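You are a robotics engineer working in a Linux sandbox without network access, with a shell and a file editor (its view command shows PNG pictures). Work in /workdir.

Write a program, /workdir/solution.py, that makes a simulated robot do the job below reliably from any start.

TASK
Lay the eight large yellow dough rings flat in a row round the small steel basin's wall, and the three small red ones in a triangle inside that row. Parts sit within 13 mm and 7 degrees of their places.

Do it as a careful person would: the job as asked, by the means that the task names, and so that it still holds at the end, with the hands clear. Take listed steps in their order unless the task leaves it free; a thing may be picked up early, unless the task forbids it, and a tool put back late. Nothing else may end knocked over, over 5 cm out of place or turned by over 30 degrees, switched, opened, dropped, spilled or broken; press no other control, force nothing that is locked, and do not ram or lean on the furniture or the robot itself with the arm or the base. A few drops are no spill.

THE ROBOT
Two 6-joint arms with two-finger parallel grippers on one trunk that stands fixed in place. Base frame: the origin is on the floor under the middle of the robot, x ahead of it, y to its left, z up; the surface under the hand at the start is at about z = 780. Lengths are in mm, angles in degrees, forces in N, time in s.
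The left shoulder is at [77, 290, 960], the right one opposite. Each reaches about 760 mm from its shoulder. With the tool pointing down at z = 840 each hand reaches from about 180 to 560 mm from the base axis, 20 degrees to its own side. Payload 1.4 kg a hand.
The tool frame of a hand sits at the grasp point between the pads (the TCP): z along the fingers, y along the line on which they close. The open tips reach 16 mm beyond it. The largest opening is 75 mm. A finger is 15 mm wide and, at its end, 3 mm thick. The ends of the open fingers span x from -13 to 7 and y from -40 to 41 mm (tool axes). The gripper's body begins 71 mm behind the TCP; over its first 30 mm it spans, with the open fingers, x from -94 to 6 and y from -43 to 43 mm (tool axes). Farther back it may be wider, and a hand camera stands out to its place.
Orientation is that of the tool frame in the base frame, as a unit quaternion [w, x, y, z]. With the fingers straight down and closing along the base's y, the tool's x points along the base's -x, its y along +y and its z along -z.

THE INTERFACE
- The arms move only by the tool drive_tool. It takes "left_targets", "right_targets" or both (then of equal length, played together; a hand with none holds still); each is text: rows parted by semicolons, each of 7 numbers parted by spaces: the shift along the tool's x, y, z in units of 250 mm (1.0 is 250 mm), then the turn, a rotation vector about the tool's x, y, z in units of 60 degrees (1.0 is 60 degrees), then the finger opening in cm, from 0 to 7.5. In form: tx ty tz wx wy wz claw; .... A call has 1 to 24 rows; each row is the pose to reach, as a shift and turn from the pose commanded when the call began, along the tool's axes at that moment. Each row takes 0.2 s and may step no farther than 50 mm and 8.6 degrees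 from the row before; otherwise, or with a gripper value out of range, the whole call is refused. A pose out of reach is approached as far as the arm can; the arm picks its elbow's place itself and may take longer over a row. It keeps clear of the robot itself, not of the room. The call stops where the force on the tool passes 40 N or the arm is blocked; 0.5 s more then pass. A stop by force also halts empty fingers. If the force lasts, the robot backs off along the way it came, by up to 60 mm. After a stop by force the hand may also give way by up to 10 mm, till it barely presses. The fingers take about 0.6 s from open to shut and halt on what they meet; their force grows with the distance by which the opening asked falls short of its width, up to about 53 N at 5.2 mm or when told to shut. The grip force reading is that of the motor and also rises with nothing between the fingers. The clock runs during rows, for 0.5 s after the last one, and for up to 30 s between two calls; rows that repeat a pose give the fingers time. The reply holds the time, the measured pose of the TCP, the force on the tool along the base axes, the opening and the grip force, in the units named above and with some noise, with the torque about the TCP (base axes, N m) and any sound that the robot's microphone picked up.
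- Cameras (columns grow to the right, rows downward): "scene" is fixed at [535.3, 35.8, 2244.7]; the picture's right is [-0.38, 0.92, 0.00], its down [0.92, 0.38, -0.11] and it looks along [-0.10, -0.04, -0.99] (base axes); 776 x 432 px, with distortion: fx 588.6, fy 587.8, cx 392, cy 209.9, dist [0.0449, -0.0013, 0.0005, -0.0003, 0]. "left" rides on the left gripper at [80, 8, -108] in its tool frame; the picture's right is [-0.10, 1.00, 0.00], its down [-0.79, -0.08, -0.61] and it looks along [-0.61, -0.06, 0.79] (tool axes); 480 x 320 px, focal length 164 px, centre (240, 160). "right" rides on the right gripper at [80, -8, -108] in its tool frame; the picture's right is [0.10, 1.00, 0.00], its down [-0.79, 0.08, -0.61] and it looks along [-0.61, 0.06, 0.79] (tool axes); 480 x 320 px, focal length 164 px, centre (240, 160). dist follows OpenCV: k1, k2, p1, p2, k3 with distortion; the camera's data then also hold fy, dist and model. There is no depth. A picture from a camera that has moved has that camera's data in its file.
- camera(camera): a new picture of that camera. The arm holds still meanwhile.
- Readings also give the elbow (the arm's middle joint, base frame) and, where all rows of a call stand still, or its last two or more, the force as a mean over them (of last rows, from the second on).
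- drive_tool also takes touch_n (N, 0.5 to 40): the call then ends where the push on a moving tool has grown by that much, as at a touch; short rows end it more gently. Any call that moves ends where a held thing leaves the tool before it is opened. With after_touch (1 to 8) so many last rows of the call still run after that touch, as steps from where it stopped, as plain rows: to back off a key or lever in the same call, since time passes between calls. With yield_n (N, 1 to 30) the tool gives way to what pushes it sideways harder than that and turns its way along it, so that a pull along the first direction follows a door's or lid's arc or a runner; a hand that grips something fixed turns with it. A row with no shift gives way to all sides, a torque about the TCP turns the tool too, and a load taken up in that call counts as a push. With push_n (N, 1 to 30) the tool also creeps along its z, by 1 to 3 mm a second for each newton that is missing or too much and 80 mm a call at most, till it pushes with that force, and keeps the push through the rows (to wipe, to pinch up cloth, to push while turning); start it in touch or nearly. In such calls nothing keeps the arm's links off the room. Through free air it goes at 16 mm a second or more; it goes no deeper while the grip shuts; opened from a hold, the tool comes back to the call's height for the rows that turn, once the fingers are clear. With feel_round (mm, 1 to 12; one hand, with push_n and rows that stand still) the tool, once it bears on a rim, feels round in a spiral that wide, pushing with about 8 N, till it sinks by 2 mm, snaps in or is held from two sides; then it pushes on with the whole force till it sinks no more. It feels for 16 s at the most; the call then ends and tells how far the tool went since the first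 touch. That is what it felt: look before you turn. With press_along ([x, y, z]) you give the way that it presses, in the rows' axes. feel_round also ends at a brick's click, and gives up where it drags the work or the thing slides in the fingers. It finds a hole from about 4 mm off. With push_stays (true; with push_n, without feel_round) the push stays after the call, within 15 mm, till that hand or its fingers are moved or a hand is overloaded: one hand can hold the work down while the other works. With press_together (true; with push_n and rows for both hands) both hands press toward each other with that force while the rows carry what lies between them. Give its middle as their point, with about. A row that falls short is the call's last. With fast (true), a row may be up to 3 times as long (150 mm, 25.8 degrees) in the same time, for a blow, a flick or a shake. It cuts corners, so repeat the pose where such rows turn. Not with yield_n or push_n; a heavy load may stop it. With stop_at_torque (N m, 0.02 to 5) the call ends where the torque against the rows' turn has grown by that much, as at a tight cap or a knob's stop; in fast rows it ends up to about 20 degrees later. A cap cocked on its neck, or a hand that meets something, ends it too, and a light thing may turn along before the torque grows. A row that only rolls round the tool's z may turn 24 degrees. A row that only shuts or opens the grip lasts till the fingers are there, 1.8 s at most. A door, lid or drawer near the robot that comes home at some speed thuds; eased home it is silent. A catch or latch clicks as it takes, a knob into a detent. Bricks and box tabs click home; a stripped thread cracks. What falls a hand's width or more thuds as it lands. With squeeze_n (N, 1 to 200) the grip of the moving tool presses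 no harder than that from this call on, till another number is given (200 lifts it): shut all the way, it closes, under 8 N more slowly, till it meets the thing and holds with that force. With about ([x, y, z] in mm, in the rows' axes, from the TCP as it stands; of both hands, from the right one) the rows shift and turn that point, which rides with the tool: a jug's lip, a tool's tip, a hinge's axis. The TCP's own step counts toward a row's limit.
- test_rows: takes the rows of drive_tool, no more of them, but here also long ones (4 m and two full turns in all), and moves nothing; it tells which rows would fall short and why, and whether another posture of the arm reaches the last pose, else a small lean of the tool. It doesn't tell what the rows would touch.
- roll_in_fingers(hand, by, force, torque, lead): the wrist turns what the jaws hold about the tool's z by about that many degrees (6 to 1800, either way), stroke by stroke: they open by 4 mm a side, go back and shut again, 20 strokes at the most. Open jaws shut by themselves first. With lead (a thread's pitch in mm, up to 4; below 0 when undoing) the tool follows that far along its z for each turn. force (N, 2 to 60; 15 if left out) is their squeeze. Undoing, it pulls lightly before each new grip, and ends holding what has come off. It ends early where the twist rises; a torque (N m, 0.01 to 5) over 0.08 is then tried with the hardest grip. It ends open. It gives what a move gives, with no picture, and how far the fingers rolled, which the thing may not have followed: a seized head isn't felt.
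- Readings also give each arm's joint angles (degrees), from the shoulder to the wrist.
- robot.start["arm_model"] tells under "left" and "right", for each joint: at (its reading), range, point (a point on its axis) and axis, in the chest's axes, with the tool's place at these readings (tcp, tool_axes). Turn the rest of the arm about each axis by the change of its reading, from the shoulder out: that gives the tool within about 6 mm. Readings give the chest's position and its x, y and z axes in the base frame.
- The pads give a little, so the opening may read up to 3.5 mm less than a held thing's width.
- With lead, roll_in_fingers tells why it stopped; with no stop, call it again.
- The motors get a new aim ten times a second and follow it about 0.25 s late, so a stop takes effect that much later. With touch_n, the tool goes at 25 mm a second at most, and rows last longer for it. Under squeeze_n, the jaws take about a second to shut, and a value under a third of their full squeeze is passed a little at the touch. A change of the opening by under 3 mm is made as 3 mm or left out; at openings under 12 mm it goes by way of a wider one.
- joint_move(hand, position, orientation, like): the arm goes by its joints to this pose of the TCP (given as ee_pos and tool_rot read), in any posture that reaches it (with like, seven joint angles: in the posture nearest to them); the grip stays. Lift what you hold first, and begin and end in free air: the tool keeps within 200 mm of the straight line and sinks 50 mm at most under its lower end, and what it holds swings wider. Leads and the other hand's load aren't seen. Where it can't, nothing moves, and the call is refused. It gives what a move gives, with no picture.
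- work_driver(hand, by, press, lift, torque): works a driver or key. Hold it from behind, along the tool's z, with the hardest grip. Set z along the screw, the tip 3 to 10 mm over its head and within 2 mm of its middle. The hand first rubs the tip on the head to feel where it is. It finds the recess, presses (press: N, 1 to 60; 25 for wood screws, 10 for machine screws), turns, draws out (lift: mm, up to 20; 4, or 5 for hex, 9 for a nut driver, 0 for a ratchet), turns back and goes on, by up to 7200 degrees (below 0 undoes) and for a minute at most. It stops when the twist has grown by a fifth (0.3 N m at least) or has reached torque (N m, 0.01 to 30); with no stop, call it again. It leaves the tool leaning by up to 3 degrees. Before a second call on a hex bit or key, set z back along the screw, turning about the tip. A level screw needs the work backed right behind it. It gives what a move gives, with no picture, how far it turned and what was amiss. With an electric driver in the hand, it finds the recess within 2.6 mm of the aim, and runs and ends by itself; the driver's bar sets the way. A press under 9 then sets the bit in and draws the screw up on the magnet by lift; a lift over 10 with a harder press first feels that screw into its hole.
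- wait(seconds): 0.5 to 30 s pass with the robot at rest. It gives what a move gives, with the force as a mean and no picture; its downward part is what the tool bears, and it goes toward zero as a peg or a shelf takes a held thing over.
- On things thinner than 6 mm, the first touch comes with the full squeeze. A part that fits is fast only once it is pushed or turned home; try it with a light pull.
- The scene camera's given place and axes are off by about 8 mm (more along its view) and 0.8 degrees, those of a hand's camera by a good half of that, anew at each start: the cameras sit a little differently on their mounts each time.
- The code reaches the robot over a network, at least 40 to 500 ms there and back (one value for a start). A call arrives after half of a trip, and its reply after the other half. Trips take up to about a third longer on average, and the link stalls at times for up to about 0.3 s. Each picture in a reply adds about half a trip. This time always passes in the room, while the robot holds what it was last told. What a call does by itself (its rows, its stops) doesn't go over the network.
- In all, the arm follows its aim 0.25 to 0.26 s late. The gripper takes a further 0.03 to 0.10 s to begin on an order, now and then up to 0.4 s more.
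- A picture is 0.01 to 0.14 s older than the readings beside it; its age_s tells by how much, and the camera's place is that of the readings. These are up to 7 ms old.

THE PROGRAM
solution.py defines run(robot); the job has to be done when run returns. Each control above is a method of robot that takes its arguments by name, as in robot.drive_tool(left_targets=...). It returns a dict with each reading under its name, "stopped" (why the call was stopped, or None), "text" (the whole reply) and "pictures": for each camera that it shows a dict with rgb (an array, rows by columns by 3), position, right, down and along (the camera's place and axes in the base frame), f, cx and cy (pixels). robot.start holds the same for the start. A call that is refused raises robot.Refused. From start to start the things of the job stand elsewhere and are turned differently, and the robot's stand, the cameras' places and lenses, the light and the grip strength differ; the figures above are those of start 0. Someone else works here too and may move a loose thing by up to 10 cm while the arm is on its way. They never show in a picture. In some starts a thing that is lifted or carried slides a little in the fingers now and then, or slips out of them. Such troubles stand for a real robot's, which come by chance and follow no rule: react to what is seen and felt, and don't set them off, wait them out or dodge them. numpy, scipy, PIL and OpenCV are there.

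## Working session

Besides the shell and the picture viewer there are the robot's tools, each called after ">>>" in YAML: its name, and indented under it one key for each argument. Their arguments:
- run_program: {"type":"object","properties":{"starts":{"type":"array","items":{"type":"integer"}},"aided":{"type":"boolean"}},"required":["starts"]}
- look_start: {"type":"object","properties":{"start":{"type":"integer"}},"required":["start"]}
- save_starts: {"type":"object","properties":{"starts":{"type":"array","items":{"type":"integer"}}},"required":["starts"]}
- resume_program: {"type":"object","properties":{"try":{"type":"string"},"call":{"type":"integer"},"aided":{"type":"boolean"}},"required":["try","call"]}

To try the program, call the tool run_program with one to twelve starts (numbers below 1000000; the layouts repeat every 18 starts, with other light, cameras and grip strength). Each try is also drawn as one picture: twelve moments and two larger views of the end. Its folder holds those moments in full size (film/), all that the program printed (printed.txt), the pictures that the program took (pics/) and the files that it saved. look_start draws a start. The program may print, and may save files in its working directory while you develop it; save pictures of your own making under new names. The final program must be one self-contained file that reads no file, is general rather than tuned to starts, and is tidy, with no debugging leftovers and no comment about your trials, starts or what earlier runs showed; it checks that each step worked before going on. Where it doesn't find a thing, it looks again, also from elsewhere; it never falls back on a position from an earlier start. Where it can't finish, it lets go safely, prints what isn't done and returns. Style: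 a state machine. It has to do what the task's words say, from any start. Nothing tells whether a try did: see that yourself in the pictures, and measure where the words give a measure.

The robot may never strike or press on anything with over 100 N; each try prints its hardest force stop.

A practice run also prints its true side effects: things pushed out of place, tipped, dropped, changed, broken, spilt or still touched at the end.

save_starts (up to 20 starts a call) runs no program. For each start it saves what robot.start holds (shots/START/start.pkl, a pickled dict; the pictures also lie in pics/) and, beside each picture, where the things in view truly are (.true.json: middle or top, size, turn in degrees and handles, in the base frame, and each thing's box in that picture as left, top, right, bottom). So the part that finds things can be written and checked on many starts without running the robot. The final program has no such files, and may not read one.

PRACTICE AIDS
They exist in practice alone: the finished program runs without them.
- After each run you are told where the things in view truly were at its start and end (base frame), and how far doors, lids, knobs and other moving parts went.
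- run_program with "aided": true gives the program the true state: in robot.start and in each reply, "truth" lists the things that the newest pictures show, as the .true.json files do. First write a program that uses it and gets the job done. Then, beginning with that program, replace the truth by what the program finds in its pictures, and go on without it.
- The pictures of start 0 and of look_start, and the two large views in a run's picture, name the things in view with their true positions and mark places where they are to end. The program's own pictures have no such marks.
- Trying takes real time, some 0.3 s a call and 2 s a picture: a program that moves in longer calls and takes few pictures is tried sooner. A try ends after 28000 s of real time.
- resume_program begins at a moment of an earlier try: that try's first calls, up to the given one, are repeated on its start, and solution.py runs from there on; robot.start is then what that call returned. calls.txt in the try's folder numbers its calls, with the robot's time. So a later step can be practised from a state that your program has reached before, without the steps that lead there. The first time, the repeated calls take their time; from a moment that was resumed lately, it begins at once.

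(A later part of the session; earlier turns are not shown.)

```bash
cd /workdir; ls; ls dev runs; cat dev/p0_head.py; cat dev/p1_vision.py
```

```text
dev
pics
runs
shots
solution.py
start0
dev:
arm0.py
calib0.py
calib1.py
exp1.py
exp2.py
kin.py
p0_head.py
p1_vision.py
t_scene.py
vis0.py

runs:
002_start1
003_start0
004_start5
004_start9
005_start12
"""Lay eight yellow dough rings round the basin's wall and three red ones inside them.

The job is a state machine that looks afresh before every transfer:

    CALIBRATE -> SURVEY -> DECIDE -> PICK -> PLACE -> SURVEY -> ... -> INSPECT -> FINISH

The scene camera tells what lies where; the hand cameras guide each grasp and each
setting down.  A ring is pinched lightly by its wall.  Where the hand that reaches a ring
does not reach its place, it lays the ring down in the basin for the other hand.

Lengths are in mm and angles in degrees, in the base frame unless said otherwise.
"""
from dataclasses import dataclass, field

import cv2
import numpy as np
from scipy import ndimage
from scipy.spatial.transform import Rotation

# The things of the job.
TABLE_Z = 780.0
BOARD_Z = 792.0
FLOOR_Z = 783.0                               # the basin's floor
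FLOOR_RADIUS = 103.0
RIM_Z, RIM_RADIUS, RIM_TUBE = 815.0, 119.0, 2.5
TUBE = 5.0                                    # radius of the strand of dough
RADIUS = {"yellow": 22.0, "red": 14.0}        # of the circle that the strand follows
COUNT = {"yellow": 8, "red": 3}
PATTERN = {"yellow": 75.0, "red": 25.5}       # from the basin's middle to the rings' middles

UP = np.array([0.0, 0.0, 1.0])
DOWNWARD = np.diag([-1.0, 1.0, -1.0])         # the tool's axes with the fingers straight down


# ---------------------------------------------------------------------------- geometry

def norm(v):
    return np.linalg.norm(v, axis=-1)


def unit(v):
    return v / np.maximum(norm(v), 1e-9)[..., None]


def turn(vector):
    """The rotation matrices of rotation vectors (radians)."""
    return Rotation.from_rotvec(np.array(vector, float)).as_matrix()


def turn_vector(matrix):
    return Rotation.from_matrix(matrix).as_rotvec()


def about(axis, degrees):
    """Rotations by the given angles about axis 0, 1 or 2."""
    return turn(np.multiply.outer(np.radians(degrees), np.eye(3)[axis]))


def heading(degrees):
    """Level unit vectors."""
    a = np.radians(degrees)
    return np.stack([np.cos(a), np.sin(a), np.zeros_like(a)], -1)


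def bearing(v):
    return np.degrees(np.arctan2(v[..., 1], v[..., 0]))


def angle_between(a, b):
    return np.degrees(np.arccos(np.clip(np.sum(a * b, -1), -1, 1)))


def apart(a, b):
    """The level distance between points."""
    return norm((a - b)[..., :2])


def at_height(point, z):
    return np.array([point[0], point[1], z])


def spokes(normal, count):
    """Unit vectors spread evenly round a normal."""
    first = unit(np.cross(normal, [0.6, 0.8, 0.0]))
    a = np.arange(count) * 2 * np.pi / count
    return np.outer(np.cos(a), first) + np.outer(np.sin(a), np.cross(normal, first))


@dataclass(eq=False)
class Ring:
    kind: str
    centre: np.ndarray
    normal: np.ndarray = field(default_factory=UP.copy)
    quality: float = 0.0                      # the share of its visible outline that was found
    sightings: list = field(default_factory=list)     # (view, centre in that view)

    @property
    def radius(self):
        return RADIUS[self.kind]

    @property
    def tilt(self):
        return float(angle_between(self.normal, UP))

    def distance(self, points):
        """From points to the ring's surface."""
        d = points - self.centre
        along = d @ self.normal
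        across = np.sqrt(np.maximum(np.sum(d * d, -1) - along ** 2, 0))
        return np.hypot(across - self.radius, along) - TUBE


# ---------------------------------------------------------------------------- pictures

class View:
    """A picture with its camera's pose and the colour maps that the fits work on."""

    def __init__(self, picture):
        self.position = np.array(picture["position"], float)
        axes = np.array([picture["right"], picture["down"], picture["along"]], float).T
        self.axes = Rotation.from_matrix(axes).as_matrix()
        self.focal = np.array([picture["f"], picture.get("fy", picture["f"])])
        self.middle = np.array([picture["cx"], picture["cy"]]) - 0.5
        self.lens = np.array(picture.get("dist", np.zeros(5)), float)
        self.rgb = cv2.GaussianBlur(picture["rgb"].astype(np.float32), (0, 0), 0.7)
        r, g, b = self.rgb.transpose(2, 0, 1)
        self.yellowness = (g - b) / (g + 25)
        self.redness = (r - g) / (r + g + 25)
        cloth = (self.yellowness > 0.27) & (abs(self.redness) < 0.09) & (g > 60)
        self.cloth = float(np.median(self.yellowness[cloth])) if cloth.sum() > 2000 else 0.41
        not_red = np.clip((0.26 - self.redness) / 0.08, 0, 1)
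        self.maps = {                         # each runs from 0 off the thing to 1 on it
            "yellow": np.clip((self.yellowness - self.cloth - 0.03) / 0.16, 0, 1) * not_red,
            "red": np.clip((self.redness - 0.26) / 0.2, 0, 1),
            "steel": np.clip((self.cloth - 0.06 - self.yellowness) / (self.cloth - 0.12), 0, 1),
        }

    def project(self, points):
        local = (points - self.position) @ self.axes
        u = local[..., :2] / np.maximum(local[..., 2:], 1.0)
        if self.lens.any():
            k1, k2, p1, p2, k3 = self.lens
            x, y = u[..., 0], u[..., 1]
            r2 = x * x + y * y
            k = 1 + r2 * (k1 + r2 * (k2 + r2 * k3))
            u = np.stack([x * k + 2 * p1 * x * y + p2 * (r2 + 2 * x * x),
                          y * k + 2 * p2 * x * y + p1 * (r2 + 2 * y * y)], -1)
        return u * self.focal + self.middle

    def pixels_per_mm(self, point):
        return self.focal[0] / max((point - self.position) @ self.axes[:, 2], 20.0)

    def sample(self, image, pixels):
        """Values of an image at pixels; NaN outside the picture and where it is hidden."""
        return ndimage.map_coordinates(image, [pixels[..., 1], pixels[..., 0]], order=1, cval=np.nan)

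    def hide(self, points, margin=2):
        """Leave the convex hull of these points out of all fits."""
        mask = np.zeros(self.rgb.shape[:2], np.uint8)
        pixels = np.clip(self.project(points), -5000, 5000)
        cv2.fillConvexPoly(mask, cv2.convexHull(np.int32(np.round(pixels))), 1)
        mask = cv2.dilate(mask, np.ones((2 * margin + 1,) * 2, np.uint8)) > 0
        for image in self.maps.values():
            image[mask] = np.nan


class Grid:
    """A level grid of cells on which pictures are seen from straight above."""
    CELL = 2.0

    def __init__(self, low, high):
        self.low = np.array(low[:2], float)
        x, y = (np.arange(a, b, self.CELL) for a, b in zip(low[:2], high[:2]))
        self.xy = np.stack(np.meshgrid(x, y, indexing="ij"), -1)

    def resample(self, view, image, z):
        points = np.dstack([self.xy, np.full(self.xy.shape[:2], z)])
        return view.sample(image, view.project(points))

    def band_mean(self, values, inner, outer):
        """Round each cell: the mean of the seen values in an annulus, and the share seen."""
        n = int(outer / self.CELL) + 1
        r = self.CELL * np.hypot(*np.mgrid[-n:n + 1, -n:n + 1])
        kernel = ((r >= inner) & (r <= outer)).astype(np.float32)
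        total, seen = (cv2.filter2D(a.astype(np.float32), -1, kernel / kernel.sum(),
                                    borderType=cv2.BORDER_CONSTANT)
                       for a in (np.nan_to_num(values), np.isfinite(values)))
        return total / np.maximum(seen, 0.05), seen

    def peaks(self, score, least, spacing):
        """The places of the local maxima, best first."""
        size = 2 * int(spacing / self.CELL) + 1
        top = (score >= ndimage.maximum_filter(score, size)) & (score > least)
        return self.xy[top][np.argsort(-score[top])]

    def look_up(self, values, points):
        cell = np.round((points[..., :2] - self.low) / self.CELL).astype(int)
        cell = np.clip(cell, 0, np.array(values.shape) - 1)
        return values[cell[..., 0], cell[..., 1]]


WORKSPACE = ((140.0, -700.0), (800.0, 640.0))


def outline(eye, centre, normal, radius, tube, count):
    """Points on a torus's outer, then inner outline, with their outward and lengthwise directions."""
    out = spokes(normal, count)
    strand, along = centre + radius * out, np.cross(normal, out)
    side = unit(np.cross(strand - eye, along)) * np.sign((eye - centre) @ normal)
    return (np.vstack([strand + tube * side, strand - tube * side]),
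            np.vstack([side, -side]), np.vstack([along, along]), strand)


def trace_edges(view, kind, centre, normal, reach):
    """Search up to reach pixels across a modelled outline for the edge in the picture.

    Returns the outline's points, the edge's offsets from them (pixels, outward), how a
    shift of each point changes its offset, which edges were found and which were in view.
    """
    shape = (RIM_RADIUS, RIM_TUBE, 120) if kind == "steel" else (RADIUS[kind], TUBE, 40)
    points, outward, along, strand = outline(view.position, centre, normal, *shape)
    rays = unit(points - view.position)
    if kind == "steel":
        visible = np.arange(len(points)) < len(strand)
    else:
        visible = norm(np.cross(rays[:, None], strand - view.position)).min(1) > TUBE - 0.4
    visible &= (points - view.position) @ view.axes[:, 2] > 25
    pixels = view.project(points)
    slopes = np.stack([(view.project(points + 0.1 * e) - pixels) / 0.1 for e in np.eye(3)], -1)
    tangent = unit(np.einsum("nij,nj->ni", slopes, along))
    across = np.column_stack([tangent[:, 1], -tangent[:, 0]])
    across *= np.sign(np.einsum("ni,nij,nj->n", across, slopes, outward))[:, None]

    steps = np.arange(-reach - 1.5, reach + 1.6, 0.5)
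    profile = view.sample(view.maps[kind], pixels[:, None] + steps[:, None] * across[:, None])
    visible &= np.isfinite(profile[:, abs(steps) < 1.6]).all(1)
    fall = np.nan_to_num(profile[:, :-4] - profile[:, 4:])
    steps = steps[2:-2]
    best = np.argmax((fall * (1 - 0.3 * (steps / reach) ** 2))[:, 1:-1], 1) + 1
    a, b, c = (fall[np.arange(len(fall)), best + i] for i in (-1, 0, 1))
    found = visible & (b > 0.25)
    offsets = steps[best] + np.clip(0.25 * (a - c) / np.minimum(a - 2 * b + c, -1e-3), -0.75, 0.75)
    return points, offsets, np.einsum("ni,nij->nj", across, slopes), found, visible


def fit_outline(kind, sightings, normal, spread, tilt_spread, capture=4.0):
    """Fit one normal, and a centre for each (view, centre) sighting, to the edges seen.

    spread (mm; along x, y, z) and tilt_spread tell how well the guess is known, capture
    how far off its outline may be.  Returns the centres, the normal, and for each
    sighting the share of the visible outline that fits and the share that is visible.
    """
    views = [view for view, _ in sightings]
    guess = np.array([centre for _, centre in sightings], float)
    centres, first_normal, count = guess.copy(), normal, len(views)
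    swell = np.zeros(count)                   # blur makes an outline seem wider, in pixels
    stiffness = np.r_[np.tile(np.r_[1 / np.asarray(spread, float), 2.0], count),
                      np.full(3, 1 / np.radians(tilt_spread))] ** 2
    for part in (1.0, 0.8, 0.6, 0.4, 0.3, 0.3, 0.3):
        error = np.r_[np.column_stack([guess - centres, -swell]).ravel(), np.cross(normal, first_normal)]
        matrix, pull = np.diag(stiffness), stiffness * error
        quality, seen = [], []
        for i, view in enumerate(views):
            scale = view.pixels_per_mm(centres[i])
            reach = max(1.5, np.ceil(2 * part * capture * scale) / 2)
            points, offsets, slopes, found, visible = trace_edges(view, kind, centres[i], normal, reach)
            misfit = offsets - swell[i]
            rows = np.zeros((len(points), len(pull)))
            rows[:, 4 * i:4 * i + 3], rows[:, 4 * i + 3] = slopes, 1.0
            rows[:, -3:] = np.cross(points - centres[i], slopes)
            weights = found / (1 + (misfit / (0.35 * reach)) ** 2)
            matrix += rows.T @ (rows * weights[:, None])
            pull += rows.T @ (misfit * weights)
            fits = found * np.exp(-(misfit / (0.6 + 0.4 * scale)) ** 2)
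            quality.append(fits.sum() / max(visible.sum(), 1))
            seen.append(visible.mean() * (2 if kind == "steel" else 1))
        step = np.linalg.solve(matrix, pull)
        centres += step[:-3].reshape(count, 4)[:, :3]
        swell += step[3:-3:4]
        normal = turn(step[-3:]) @ normal
    return centres, normal, quality, seen


def leanings(normal):
    """A normal and others that lean from it by up to 45 degrees."""
    leant = [np.cos(a) * normal + np.sin(a) * spokes(normal, n)
             for a, n in ((np.radians(15), 6), (np.radians(30), 10), (np.radians(45), 14))]
    return np.vstack([normal, *leant])


def likely_poses(view, kind, centre, normal, search):
    """Coarse search round a guess: the best few (centre, normal) with unlike normals."""
    steps = np.linspace(-search, search, 2 * int(search / 2.5) + 1)
    axes = spokes(normal, 4)[:2]
    shifts = np.stack(np.meshgrid(steps, steps), -1).reshape(-1, 2) @ axes
    moved = (view.project(centre + shifts) - view.project(centre))[:, None]
    poses = []
    for leant in leanings(normal):
        flanks, _, _, strand = outline(view.position, centre, leant, RADIUS[kind], TUBE + 4, 20)
        values = view.sample(view.maps[kind], view.project(np.vstack([strand, flanks])) + moved)
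        on, outside, inside = np.split(values, 3, axis=1)
        contrast = on - 0.4 * outside - 0.6 * inside
        score = np.nansum(contrast, 1) / np.maximum(np.isfinite(contrast).sum(1), 11)
        poses.append((score.max(), centre + shifts[np.argmax(score)], leant))
    poses.sort(key=lambda pose: -pose[0])
    chosen = []
    for score, place, leant in poses:
        if score > max(0.2, 0.7 * poses[0][0]) and all(angle_between(leant, n) > 25 for _, n in chosen):
            chosen.append((place, leant))
    return chosen[:3]


def locate_ring(view, guess, search, spread, tilt_spread=40.0):
    """The ring near a guess, fitted to this view and to the guess's earlier sightings, or None."""
    best, best_score = None, 0.0
    for centre, normal in likely_poses(view, guess.kind, guess.centre, guess.normal, search):
        sightings = [(view, centre)] + guess.sightings
        centres, normal, quality, seen = fit_outline(guess.kind, sightings, normal, spread, tilt_spread)
        score = np.mean(quality) - 0.002 * angle_between(normal, guess.normal)
        if quality[0] > 0.5 and seen[0] > 0.35 and score > best_score:
            fitted = [(v, c) for (v, _), c in zip(sightings, centres)]
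            best, best_score = Ring(guess.kind, centres[0], normal, quality[0], fitted), score
    return best


def find_rings(view, grid, height, spread):
    """All rings on a part of the table; height(point) tells where their middles should be."""
    rings = []
    for kind, radius in RADIUS.items():
        values = grid.resample(view, view.maps[kind], TABLE_Z + 12)
        on, seen = grid.band_mean(values, radius - 4, radius + 4)
        hole, _ = grid.band_mean(values, 0, radius - 8)
        seeds = list(grid.peaks((on - hole) * (seen > 0.4), 0.25, 12))
        labels, count = ndimage.label(values > 0.5)
        for label in range(1, count + 1):
            cells = grid.xy[labels == label]
            if 0.3 < len(cells) * grid.CELL ** 2 / (4 * np.pi * radius * TUBE) < 1.8:
                seeds.append(cells.mean(0))
        found = []
        for seed in seeds:
            guess = Ring(kind, at_height(seed, height(seed)))
            if all(apart(guess.centre, ring.centre) > 10 for ring in found):
                ring = locate_ring(view, guess, 7.5, spread)
                if ring:
                    found.append(ring)
        for ring in sorted(found, key=lambda ring: -ring.quality):
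            if all(other.kind != kind or apart(ring.centre, other.centre) > 8 for other in rings):
                rings.append(ring)
    return rings


def locate_basin(view, guess, capture, spread):
    """The middle of the basin's rim near a guess, or None."""
    centres, _, quality, seen = fit_outline("steel", [(view, guess)], UP, spread, 0.7, capture)
    return centres[0] if quality[0] > 0.45 and seen[0] > 0.3 else None


def find_basin(view, grid, spread):
    values = grid.resample(view, view.maps["steel"], RIM_Z)
    edge = RIM_RADIUS + RIM_TUBE
    wall, seen = grid.band_mean(values, edge - 9, edge - 2)
    around, _ = grid.band_mean(values, edge + 2, edge + 9)
    for seed in grid.peaks((wall - around) * (seen > 0.4), 0.35, 40)[:3]:
        centre = locate_basin(view, at_height(seed, RIM_Z), 8.0, spread)
        if centre is not None:
            return centre
    return None
```

```bash
cd /workdir/dev; cat kin.py arm0.py exp2.py; cat calib1.py; cat t_scene.py
```

```text
import numpy as np, time, pickle
from scipy.spatial.transform import Rotation as Rot
JOINTS=[0,1,3,4,5,6]
def rotv(v):
    v=np.asarray(v,float); a=np.sqrt(v@v)
    if a<1e-12: return np.eye(3)
    x,y,z=v/a; K=np.array([[0,-z,y],[z,0,-x],[-y,x,0]])
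    return np.eye(3)+np.sin(a)*K+(1-np.cos(a))*K@K
def logm(R): return Rot.from_matrix(R).as_rotvec()
def q2m(q): return Rot.from_quat([q[1],q[2],q[3],q[0]]).as_matrix()
def m2q(R):
    q=Rot.from_matrix(R).as_quat(); return [float(q[3]),float(q[0]),float(q[1]),float(q[2])]
def Rx(d): return rotv([np.radians(d),0,0])
def Ry(d): return rotv([0,np.radians(d),0])
def Rz(d): return rotv([0,0,np.radians(d)])
DOWN=np.diag([-1.,1,-1])
class Kin:
    def __init__(s,start,side):
        m=start['arm_model'][side]; c=np.array(start['chest position']); A=np.array(start['chest axes']).T
        s.q0=np.array(m['at'])[JOINTS]; s.lim=np.array(m['range'])[JOINTS]
        s.pt=np.array(m['point'])[JOINTS]@A.T+c
        s.ax=np.array(m['axis'])[JOINTS]@A.T; s.ax/=np.linalg.norm(s.ax,axis=1)[:,None]
        s.p0=A@np.array(m['tcp'])+c
        s.R0=Rot.from_matrix(A@np.array(m['tool_axes']).T).as_matrix()
    def chain(s,q):
        R=np.eye(3);t=np.zeros(3);P=[];W=[]
        for i in range(6):
            P.append(R@s.pt[i]+t);W.append(R@s.ax[i])
            Q=rotv(s.ax[i]*np.radians(q[i]-s.q0[i])); t=t+R@(s.pt[i]-Q@s.pt[i]);R=R@Q
        return R@s.p0+t,R@s.R0,np.array(P),np.array(W)
    def fk(s,q): return s.chain(q)[:2]
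    def ik(s,p,R,q=None,n=40):
        q=np.array(s.q0 if q is None else q,float)
        for _ in range(n):
            pp,RR,P,W=s.chain(q)
            e=np.r_[p-pp,200*logm(R@RR.T)]
            if e@e<0.0025: break
            J=np.vstack([np.cross(W,pp-P).T,200*W.T])
            d=np.degrees(np.linalg.solve(J.T@J+4*np.eye(6),J.T@e)); d*=min(1,20/np.abs(d).max())
            q=np.clip(q+d,s.lim[:,0],s.lim[:,1])
        return q,np.linalg.norm(e)
class Arm:
    def __init__(s,robot,side,log):
        s.robot=robot;s.side=side;s.K=Kin(robot.start,side);s.log=log
        s.read(robot.start);s.cmd=s.q.copy();s.grip=75.
        d=np.array([0.3,1.5,0.95,1.15,1.0,0.8]);b=np.array([0,-.25,-.15,0,0,0])
        s.lag={1:b+d,-1:b-d};s.dir=np.zeros(6)
    def read(s,r):
        s.r=r;s.p=np.array(r[s.side+'_ee_pos']);s.Rm=q2m(r[s.side+'_tool_rot'])
        s.q=np.array(r[s.side+'_joint angles'])[JOINTS];s.width=r[s.side+'_gripper_width']
        pp,_,P,W=s.K.chain(s.q);J=np.cross(W,pp-P).T*np.pi/180
        s.q=s.q+J.T@np.linalg.solve(J@J.T+16*np.eye(3),s.p-pp)
    def call(s,name,tag=None,**k):
        r=getattr(s.robot,name)(**k);s.log.append((name,tag,k,r))
        if r['stopped']: print(name,r['stopped'])
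        if s.side+'_ee_pos' in r: s.read(r)
        return r
    def send(s,Q,grip=None,**k):
        if grip is not None: s.grip=grip
        for i in range(0,len(Q),24):
            p0,R0=s.K.fk(s.cmd);rows=[]
            for q in Q[i:i+24]:
                p,R=s.K.fk(q);rows.append(' '.join('%.6f'%v for v in np.r_[R0.T@(p-p0)/250,logm(R0.T@R)*3/np.pi,s.grip/10]))
            r=s.call('drive_tool',q,**{s.side+'_targets':';'.join(rows)},**k);s.cmd=np.array(q)
        return r
    def ori(s,p,tilt,roll):
        az=np.degrees(np.arctan2(p[1]-s.K.pt[0][1],p[0]-s.K.pt[0][0]))
        return Rz(az)@Ry(-tilt)@DOWN@Rz(roll)
    def move(s,p,R,step=30,hold=2,grip=None,dead=0.08,**k):
        p=np.array(p,float);p0,R0=s.K.fk(s.q);w=logm(R@R0.T)
        n=int(max(1,np.ceil(np.linalg.norm(p-p0)/step),np.ceil(np.degrees(np.linalg.norm(w))/6)))
        path=[s.q]
        for i in range(1,n+1):
            q,e=s.K.ik(p0+(p-p0)*i/n,rotv(w*i/n)@R0,path[-1]);path.append(q)
        if e>1: print('ik fail',p,e);return
        Q=[];ref=s.q.copy();c=s.cmd.copy();dr=np.zeros(6);q0=s.q.copy()
        for q in path[1:]:
            go=abs(q-ref)>dead;dr=np.where(go,np.sign(q-ref),dr)
            lag=np.where(dr>0,s.lag[1],s.lag[-1])
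            if not Q:
                pre=np.where(go,s.q+lag,c);Q.append(pre)
            c=np.where(go,q+lag,c);ref=np.where(go,q,ref);Q.append(c)
        R_=[];last=s.cmd
        for c in Q:
            a,A=s.K.fk(last);b,B=s.K.fk(c);m=int(max(1,np.ceil(np.linalg.norm(a-b)/46),np.ceil(np.degrees(np.linalg.norm(logm(A.T@B)))/8)))
            R_+=[last+(c-last)*(i+1)/m for i in range(m)];last=c
        s.send(R_+[c]*hold,grip,**k)
        for j in range(6):
            if dr[j]:
                got=s.cmd[j]-s.q[j];old=s.lag[dr[j]][j]
                s.lag[dr[j]][j]=old+np.clip(got-old,-.6,.6)*(0.7 if abs(s.q[j]-q0[j])>0.05 else 1)
        s.qdes=path[-1];s.dr=dr
        return s.p-p
def run(robot):
    np.set_printoptions(precision=2,suppress=True,linewidth=160)
    log=[];L=Arm(robot,'left',log);Rr=Arm(robot,'right',log)
    f=open('out.txt','w')
    def mv(a,p,R,**k):
        q0=a.q.copy();e=a.move(p,R,**k)
        if e is not None: print(np.round(p),'err',e,'want',a.qdes-q0,'miss',a.q-a.qdes,file=f)
    Rr.move([250,-450,1000],Rr.ori([250,-450],0,0))
    for base,t,ro in (([420,250,850],0,0),([560,80,870],15,90)):
        base=np.array(base,float);R=L.ori(base,t,ro)
        L.move(base+[0,0,40],R,grip=26)
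        for d in ([0,0,40],[0,0,10],[0,0,10],[0,0,10],[2,0,10],[2,0,10],[2,2,10],[2,2,10],[0,0,0],[0,0,0],[0,0,0],[-3,0,0],[-3,0,0],[-3,-2,0],[-3,-2,0],[-3,-2,2],[-3,-2,2],[0,0,15],[0,0,0]):
            mv(L,base+d,R)
        p=L.p.copy();L.call('wait',seconds=2);print('creep',L.p-p,file=f)
    r=robot.test_rows(left_targets=';'.join('%f %f %f 0 0 0 2'%tuple(R.T@(np.array([500,-220,0])/546.*k/250)) for k in range(10,130,10)));print(r['text'],file=f)
    for k in range(10,130,10): print(k,L.K.ik(base+np.array([500,-220,0])/546.*k,R,L.q),file=f)
    p=np.array([330.,90,1010]); RL=L.ori(p,55,0)
    L.move(p,RL,grip=75)
    pr=p+RL@np.array([45,0,130.])
    Rr.move(pr+[0,-100,30],Rr.ori(pr,10,0))
    for ro,g in ((0,20),(-45,20),(-90,20),(-90,0),(-115,20),(0,0),(45,20),(90,20)):
        mv(Rr,pr,Rr.ori(pr,10,ro),grip=g,hold=5)
        L.call('camera','look',camera='left')
    pickle.dump((robot.start,log),open('log.pkl','wb'))
from vis0 import *
import sys
np.set_printoptions(precision=2,suppress=True,linewidth=160)
# global bundle: per picture pose free (optional) + shared intrinsics + ring shape + ring offsets
run=sys.argv[1]
st,L=pickle.load(open(f'/workdir/runs/{run}/log.pkl','rb'))
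K=Kin(st,'left')
F=[]
for i,(n,t,k,r) in enumerate(L):
    if n=='camera' and t=='left':
        w=L[i-1][3];v=View(r['pictures'][t]);F.append((v,np.array(w['left_ee_pos']),q2m(w['left_tool_rot']),np.array(w['left_joint angles'])[JOINTS]))
rings=np.array([t['centre'] for t in r['truth'] if 'yellow dough ring' in t['name']]+[[0,0,0]])[:-1] if 0 else np.array([t['centre'] for t in st['truth'] if 'yellow dough ring' in t['name']],float)
mounts=np.array([R.T@(v.pos-p) for v,p,R,q in F]);print('mount given',mounts.mean(0),mounts.std(0))
Rm=Rot.from_matrix([R.T@v.R for v,p,R,q in F]);print(np.degrees((Rm*Rm.mean().inv()).as_rotvec()).std(0)); Rm=Rm.mean().as_matrix();pm=mounts.mean(0);print(Rm.round(4).tolist())
def pose(x,j):
    v,p,R,q=F[j]
    p0,R0=K.fk(q);p1,R1=K.fk(q+x[:6]+x[36+6*j:42+6*j])
    p=p+p1-p0;R=R1@R0.T@R
    return p+R@(pm+x[6:9]),R@rotv(np.radians(x[9:12]))@Rm
def setup(x,j):
    v=F[j][0];v.f=np.array([164+x[12]]*2);v.c=np.array([239.5+x[13],159.5+x[14]]);v.dist=np.array([x[15]/100+1e-9,0,0,0,0]);return v
x=np.zeros(36+6*len(F))
if '9' in run:
    _,out=pickle.load(open(f'/workdir/runs/{run}/cal.pkl','rb'))
    idx=[0,1,2,3,11,12,13,14,17,18,19,20,21]
    def r0(y):
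        x[:12]=y;o=[]
        for j in idx:
            v,p,R,q=F[j];xx=out[j][2];Q=rotv(np.radians(xx[3:6]));a,b=pose(x,j)
            o+=[a-(p+Q@(v.pos-p)+xx[:3]),100*logm(b@(Q@v.R).T)]
        return np.r_[np.concatenate(o),y/3]
    x[:12]=least_squares(r0,np.zeros(12),loss='soft_l1').x
up=np.array([0,0,1.])
from scipy.sparse import lil_matrix
for reach in (6,4,3,2,2):
    D=[]
    for j in range(len(F)):
        v=setup(x,j);pos,R=pose(x,j);d=[]
        for k,c in enumerate(rings):
            if (c-pos)@R[:,2]<40 or unit(pos-c)[2]<0.5: continue
            c2=c+np.r_[x[20+2*k:22+2*k],0]
            X,m,T,P=outline(pos,c2,up,22+x[16],5+x[17],32)
            e,nr,ok=edges(v,'yellow',X,m,T,reach,pos,R); ok&=(e[:,1]<135)|(abs(e[:,0]-240)>90)
            P=np.vstack([P,P]);rad=unit(P-c2)
            d.append((np.full(ok.sum(),k),rad[ok],m[ok],e[ok],nr[ok]))
        D.append([np.concatenate(a) for a in zip(*d)] if d else None)
    def res(x):
        o=[]
        for j,d in enumerate(D):
            if d is None: continue
            k,rad,m,e,nr=d;v=setup(x,j)
            X=rings[k]+np.c_[x[20:36].reshape(-1,2),np.zeros(8)][k]+rad*(22+x[16])+m*(5+x[17])
            o.append(((v.project(X,*pose(x,j))-e)*nr).sum(1)+x[18])
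        return np.r_[np.concatenate(o),x[:12]/10,x[20:36]/0.6,x[36:]/0.5]
    for it in range(3):
        r0=res(x);n=len(r0);J=np.zeros((n,len(x)));nd=sum(len(d[0]) for d in D if d is not None)
        for i in range(36):
            y=x.copy();y[i]+=1e-3;J[:,i]=(res(y)-r0)/1e-3
        for i in range(6):
            y=x.copy();y[36+i::6]+=1e-3;dr=(res(y)-r0)/1e-3;a=0
            for j,d in enumerate(D):
                if d is not None: J[a:a+len(d[0]),36+6*j+i]=dr[a:a+len(d[0])];a+=len(d[0])
                J[nd+28+6*j+i,36+6*j+i]=2
        w=np.ones(n);w[:nd]=1/(1+(r0[:nd]/(0.2*reach))**2)
        x=x-np.linalg.solve(J.T@(J*w[:,None])+1e-3*np.eye(len(x)),J.T@(w*r0))
    print(reach,n,np.median(abs(res(x))),'q',x[:6],'mount',x[6:12],'f,cx,cy,k',x[12:16],'R,r,bias',x[16:19])
for j,f in enumerate(F): 
    if D[j] is not None: print(f[3].round(0),x[36+6*j:42+6*j],len(D[j][0]))
pickle.dump(x,open(f'/workdir/runs/{run}/bundle.pkl','wb'))
import sys,pickle,json,time
exec(open('/workdir/dev/p0_head.py').read()+open('/workdir/dev/p1_vision.py').read())
np.set_printoptions(precision=1,suppress=True,linewidth=160)
G=Grid(*WORKSPACE)
for s in (map(int,sys.argv[1:]) if sys.argv[1:] else range(18)):
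    st=pickle.load(open(f'/workdir/shots/{s}/start.pkl','rb'));T=json.load(open(f'/workdir/shots/{s}/pics/000_scene.true.json'))['things']
    t0=time.time();v=View(st['pictures']['scene']);b=find_basin(v,G,(30,30,1.5));rings=find_rings(v,G,lambda p:796.,(30,30,1.5));dt=time.time()-t0
    TR=[t for t in T if 'dough ring' in t['name']];tb=[t for t in T if 'small steel' in t['name']]
    A=np.array([r.centre for r in rings]);B=np.array([t['centre'] for t in TR])
    d=norm(A[:,None,:2]-B[None,:,:2]);j=d.argmin(1);ok=d.min(1)<40
    X=np.c_[A[ok,:2],np.ones(ok.sum())];M=np.linalg.lstsq(X,B[j[ok],:2],rcond=None)[0];res=X@M-B[j[ok],:2]
    print(s,'%.1fs'%dt,'n',len(rings),'of',len(TR),'false',[(r.kind,r.centre,round(r.quality,2)) for r,o in zip(rings,ok) if not o],'res max %.1f'%norm(res).max(),'basin',None if b is None or not tb else np.r_[b[:2],1]@M-tb[0]['centre'][:2],'qmin %.2f'%min(r.quality for r in rings),' '.join('%s%d/%d'%(r.kind[0],r.tilt,TR[k]['tilt']) for r,k,o in zip(rings,j,ok) if o))
```

```bash
cd /workdir; python3 -c "
from PIL import Image
a=Image.open('start0/pics/000_scene.png').convert('RGB');b=Image.open('start0/pics/000_left.png').convert('RGB');c=Image.open('start0/pics/000_right.png').convert('RGB')
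print(a.size,b.size)
W=Image.new('RGB',(1552,864+480));W.paste(a.resize((1552,864)),(0,0));W.paste(b.resize((720,480)),(0,864));W.paste(c.resize((720,480)),(776,864));W.save('/tmp/m0.png')"; cat shots/0/pics/000_scene.true.json | head -c 3000; python3 -c "
import pickle
s=pickle.load(open('/workdir/shots/0/start.pkl','rb'))
print(s.keys()); print(s['arm_model']); print(s['text'])"
```

```text
(776, 432) (480, 320)
{"time_s": 0.0, "things": [{"name": "small steel basin", "centre": [547.0, -106.0, 799.0], "size": [243.0, 243.0, 38.0], "yaw": -87.0, "tilt": 0, "foot_top_z": [780.0, 817.0], "box": [277, 203, 379, 304]}, {"name": "large yellow dough ring", "centre": [404.0, 393.0, 797.0], "size": [54.0, 54.0, 10.0], "yaw": 47.0, "tilt": 0, "foot_top_z": [792.0, 802.0], "box": [529, 268, 552, 290]}, {"name": "large yellow dough ring", "centre": [343.0, 293.0, 794.0], "size": [54.0, 54.0, 10.0], "yaw": 155.0, "tilt": 24, "foot_top_z": [776.0, 812.0], "box": [500, 230, 521, 250]}, {"name": "large yellow dough ring", "centre": [331.0, 205.0, 794.0], "size": [54.0, 54.0, 10.0], "yaw": 128.0, "tilt": 24, "foot_top_z": [774.0, 814.0], "box": [472, 219, 490, 231]}, {"name": "large yellow dough ring", "centre": [371.0, 97.0, 797.0], "size": [54.0, 54.0, 10.0], "yaw": 178.0, "tilt": 0, "foot_top_z": [792.0, 802.0], "box": [422, 216, 433, 230]}, {"name": "large yellow dough ring", "centre": [487.0, 358.0, 797.0], "size": [54.0, 54.0, 10.0], "yaw": 84.0, "tilt": 0, "foot_top_z": [792.0, 802.0], "box": [503, 294, 525, 316]}, {"name": "large yellow dough ring", "centre": [507.0, 264.0, 797.0], "size": [54.0, 54.0, 10.0], "yaw": -55.0, "tilt": 0, "foot_top_z": [792.0, 802.0], "box": [463, 286, 486, 308]}, {"name": "large yellow dough ring", "centre": [466.0, 185.0, 797.0], "size": [54.0, 54.0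, 10.0], "yaw": -21.0, "tilt": 0, "foot_top_z": [792.0, 802.0], "box": [440, 258, 463, 280]}, {"name": "large yellow dough ring", "centre": [452.0, 103.0, 797.0], "size": [54.0, 54.0, 10.0], "yaw": -82.0, "tilt": 0, "foot_top_z": [792.0, 802.0], "box": [412, 239, 433, 261]}, {"name": "small red dough ring", "centre": [390.0, -306.0, 797.0], "size": [38.0, 38.0, 10.0], "yaw": -104.0, "tilt": 0, "foot_top_z": [792.0, 802.0], "box": [272, 156, 287, 171]}, {"name": "small red dough ring", "centre": [430.0, -397.0, 797.0], "size": [38.0, 38.0, 10.0], "yaw": -13.0, "tilt": 0, "foot_top_z": [792.0, 802.0], "box": [232, 156, 247, 171]}, {"name": "small red dough ring", "centre": [349.0, -483.0, 797.0], "size": [38.0, 38.0, 10.0], "yaw": -48.0, "tilt": 0, "foot_top_z": [792.0, 802.0], "box": [213, 113, 228, 128]}, {"name": "wide pastry board", "centre": [426.0, 235.0, 786.0], "size": [345.0, 165.0, 12.0], "yaw": -98.0, "tilt": 0, "foot_top_z": [780.0, 792.0], "box": [399, 215, 553, 328]}, {"name": "narrow pastry board", "centre": [397.0, -422.0, 786.0], "size": [240.0, 90.0, 12.0], "yaw": -98.0, "tilt": 0, "foot_top_z": [780.0, 792.0], "box": [186, 109, 287, 188]}]}dict_keys(['stopped', 'text', 'clock', 'left_ee_pos', 'left_tool_rot', 'left_wrist_force', 'left_wrist_torque', 'left_gripper_width', 'left_gripper_force', 'left_joint angles', 'left_elbow', 'right_ee_pos', 'right_tool_rot', 'right_wrist_force', 'right_wrist_torque', 'right_gripper_width', 'right_gripper_force', 'right_joint angles', 'right_elbow', 'chest position', 'chest axes', 'pictures', 'arm_model'])
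{'left': {'at': [29.88, 13.33, 0.0, 85.14, 81.07, 89.31, 28.93], 'range': [[-148.0, 173.0], [-88.0, 118.0], [0.0, 0.0], [2.0, 175.0], [-88.0, 88.0], [2.0, 178.0], [-118.0, 118.0]], 'point': [[60.0, 300.0, -40.9], [77.3, 290.0, 0.0], [77.3, 290.0, 0.0], [130.1, 259.7, 256.9], [347.9, 134.5, 280.1], [382.6, 114.6, 206.4], [348.4, 133.8, 170.8]], 'axis': [[0.0, 0.0, -1.0], [0.4982, 0.867, 0.0], [0.0, 0.0, 0.0], [0.4982, 0.867, 0.0], [0.4982, 0.867, 0.0], [0.867, -0.4982, 0.0079], [-0.0008, 0.0144, 0.9999]], 'slides': [False, False, False, False, False, False, False], 'tcp': [304.5, 132.6, 39.8], 'tool_axes': [[-0.9999, 0.0166, -0.0011], [0.0167, 0.9998, -0.0144], [0.0008, -0.0144, -0.9999]]}, 'right': {'at': [31.07, 15.41, 0.0, 82.31, 81.38, 89.2, 30.2], 'range': [[-148.0, 173.0], [-88.0, 118.0], [0.0, 0.0], [2.0, 175.0], [-88.0, 88.0], [2.0, 178.0], [-118.0, 118.0]], 'point': [[60.0, -300.0, -40.9], [77.1, -289.7, 0.0], [77.1, -289.7, 0.0], [137.2, -253.5, 254.5], [352.1, -124.0, 281.1], [386.9, -103.0, 207.7], [353.3, -122.7, 171.8]], 'axis': [[0.0, 0.0, 1.0], [-0.5161, 0.8565, 0.0], [0.0, 0.0, 0.0], [-0.5161, 0.8565, 0.0], [-0.5161, 0.8565, 0.0], [-0.8564, -0.516, -0.0156], [0.0062, 0.02, -0.9998]], 'slides': [False, False, False, False, False, False, False], 'tcp': [310.1, -120.8, 40.5], 'tool_axes': [[-0.9999, -0.0153, -0.0065], [-0.0154, 0.9997, 0.0199], [0.0062, 0.02, -0.9998]]}}
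clock: 0.0
left_ee_pos: [304.7, 132.5, 999.7]
left_tool_rot: [0.001, 0.009, 1.0, -0.007]
left_wrist_force: [0.4, 0.4, 0.1]
left_wrist_torque: [0.01, -0.01, 0.0]
left_gripper_width: 74.9
left_gripper_force: 0.1
left_joint angles: [29.9, 13.3, 0.0, 85.1, 81.1, 89.3, 28.9]
left_elbow: [129.9, 260.1, 1216.9]
right_ee_pos: [310.1, -120.9, 1000.5]
right_tool_rot: [0.003, -0.008, 1.0, 0.01]
right_wrist_force: [0.1, -0.8, -0.1]
right_wrist_torque: [0.05, -0.01, 0.05]
right_gripper_width: 74.9
right_gripper_force: 0.0
right_joint angles: [31.1, 15.4, 0.0, 82.3, 81.4, 89.2, 30.2]
right_elbow: [136.9, -253.1, 1215.1]
chest position: [0.2, -0.0, 960.0]
chest axes: [[1.0, -0.0002, 0.0], [0.0002, 1.0, 0.0], [0.0, 0.0, 1.0]]
```

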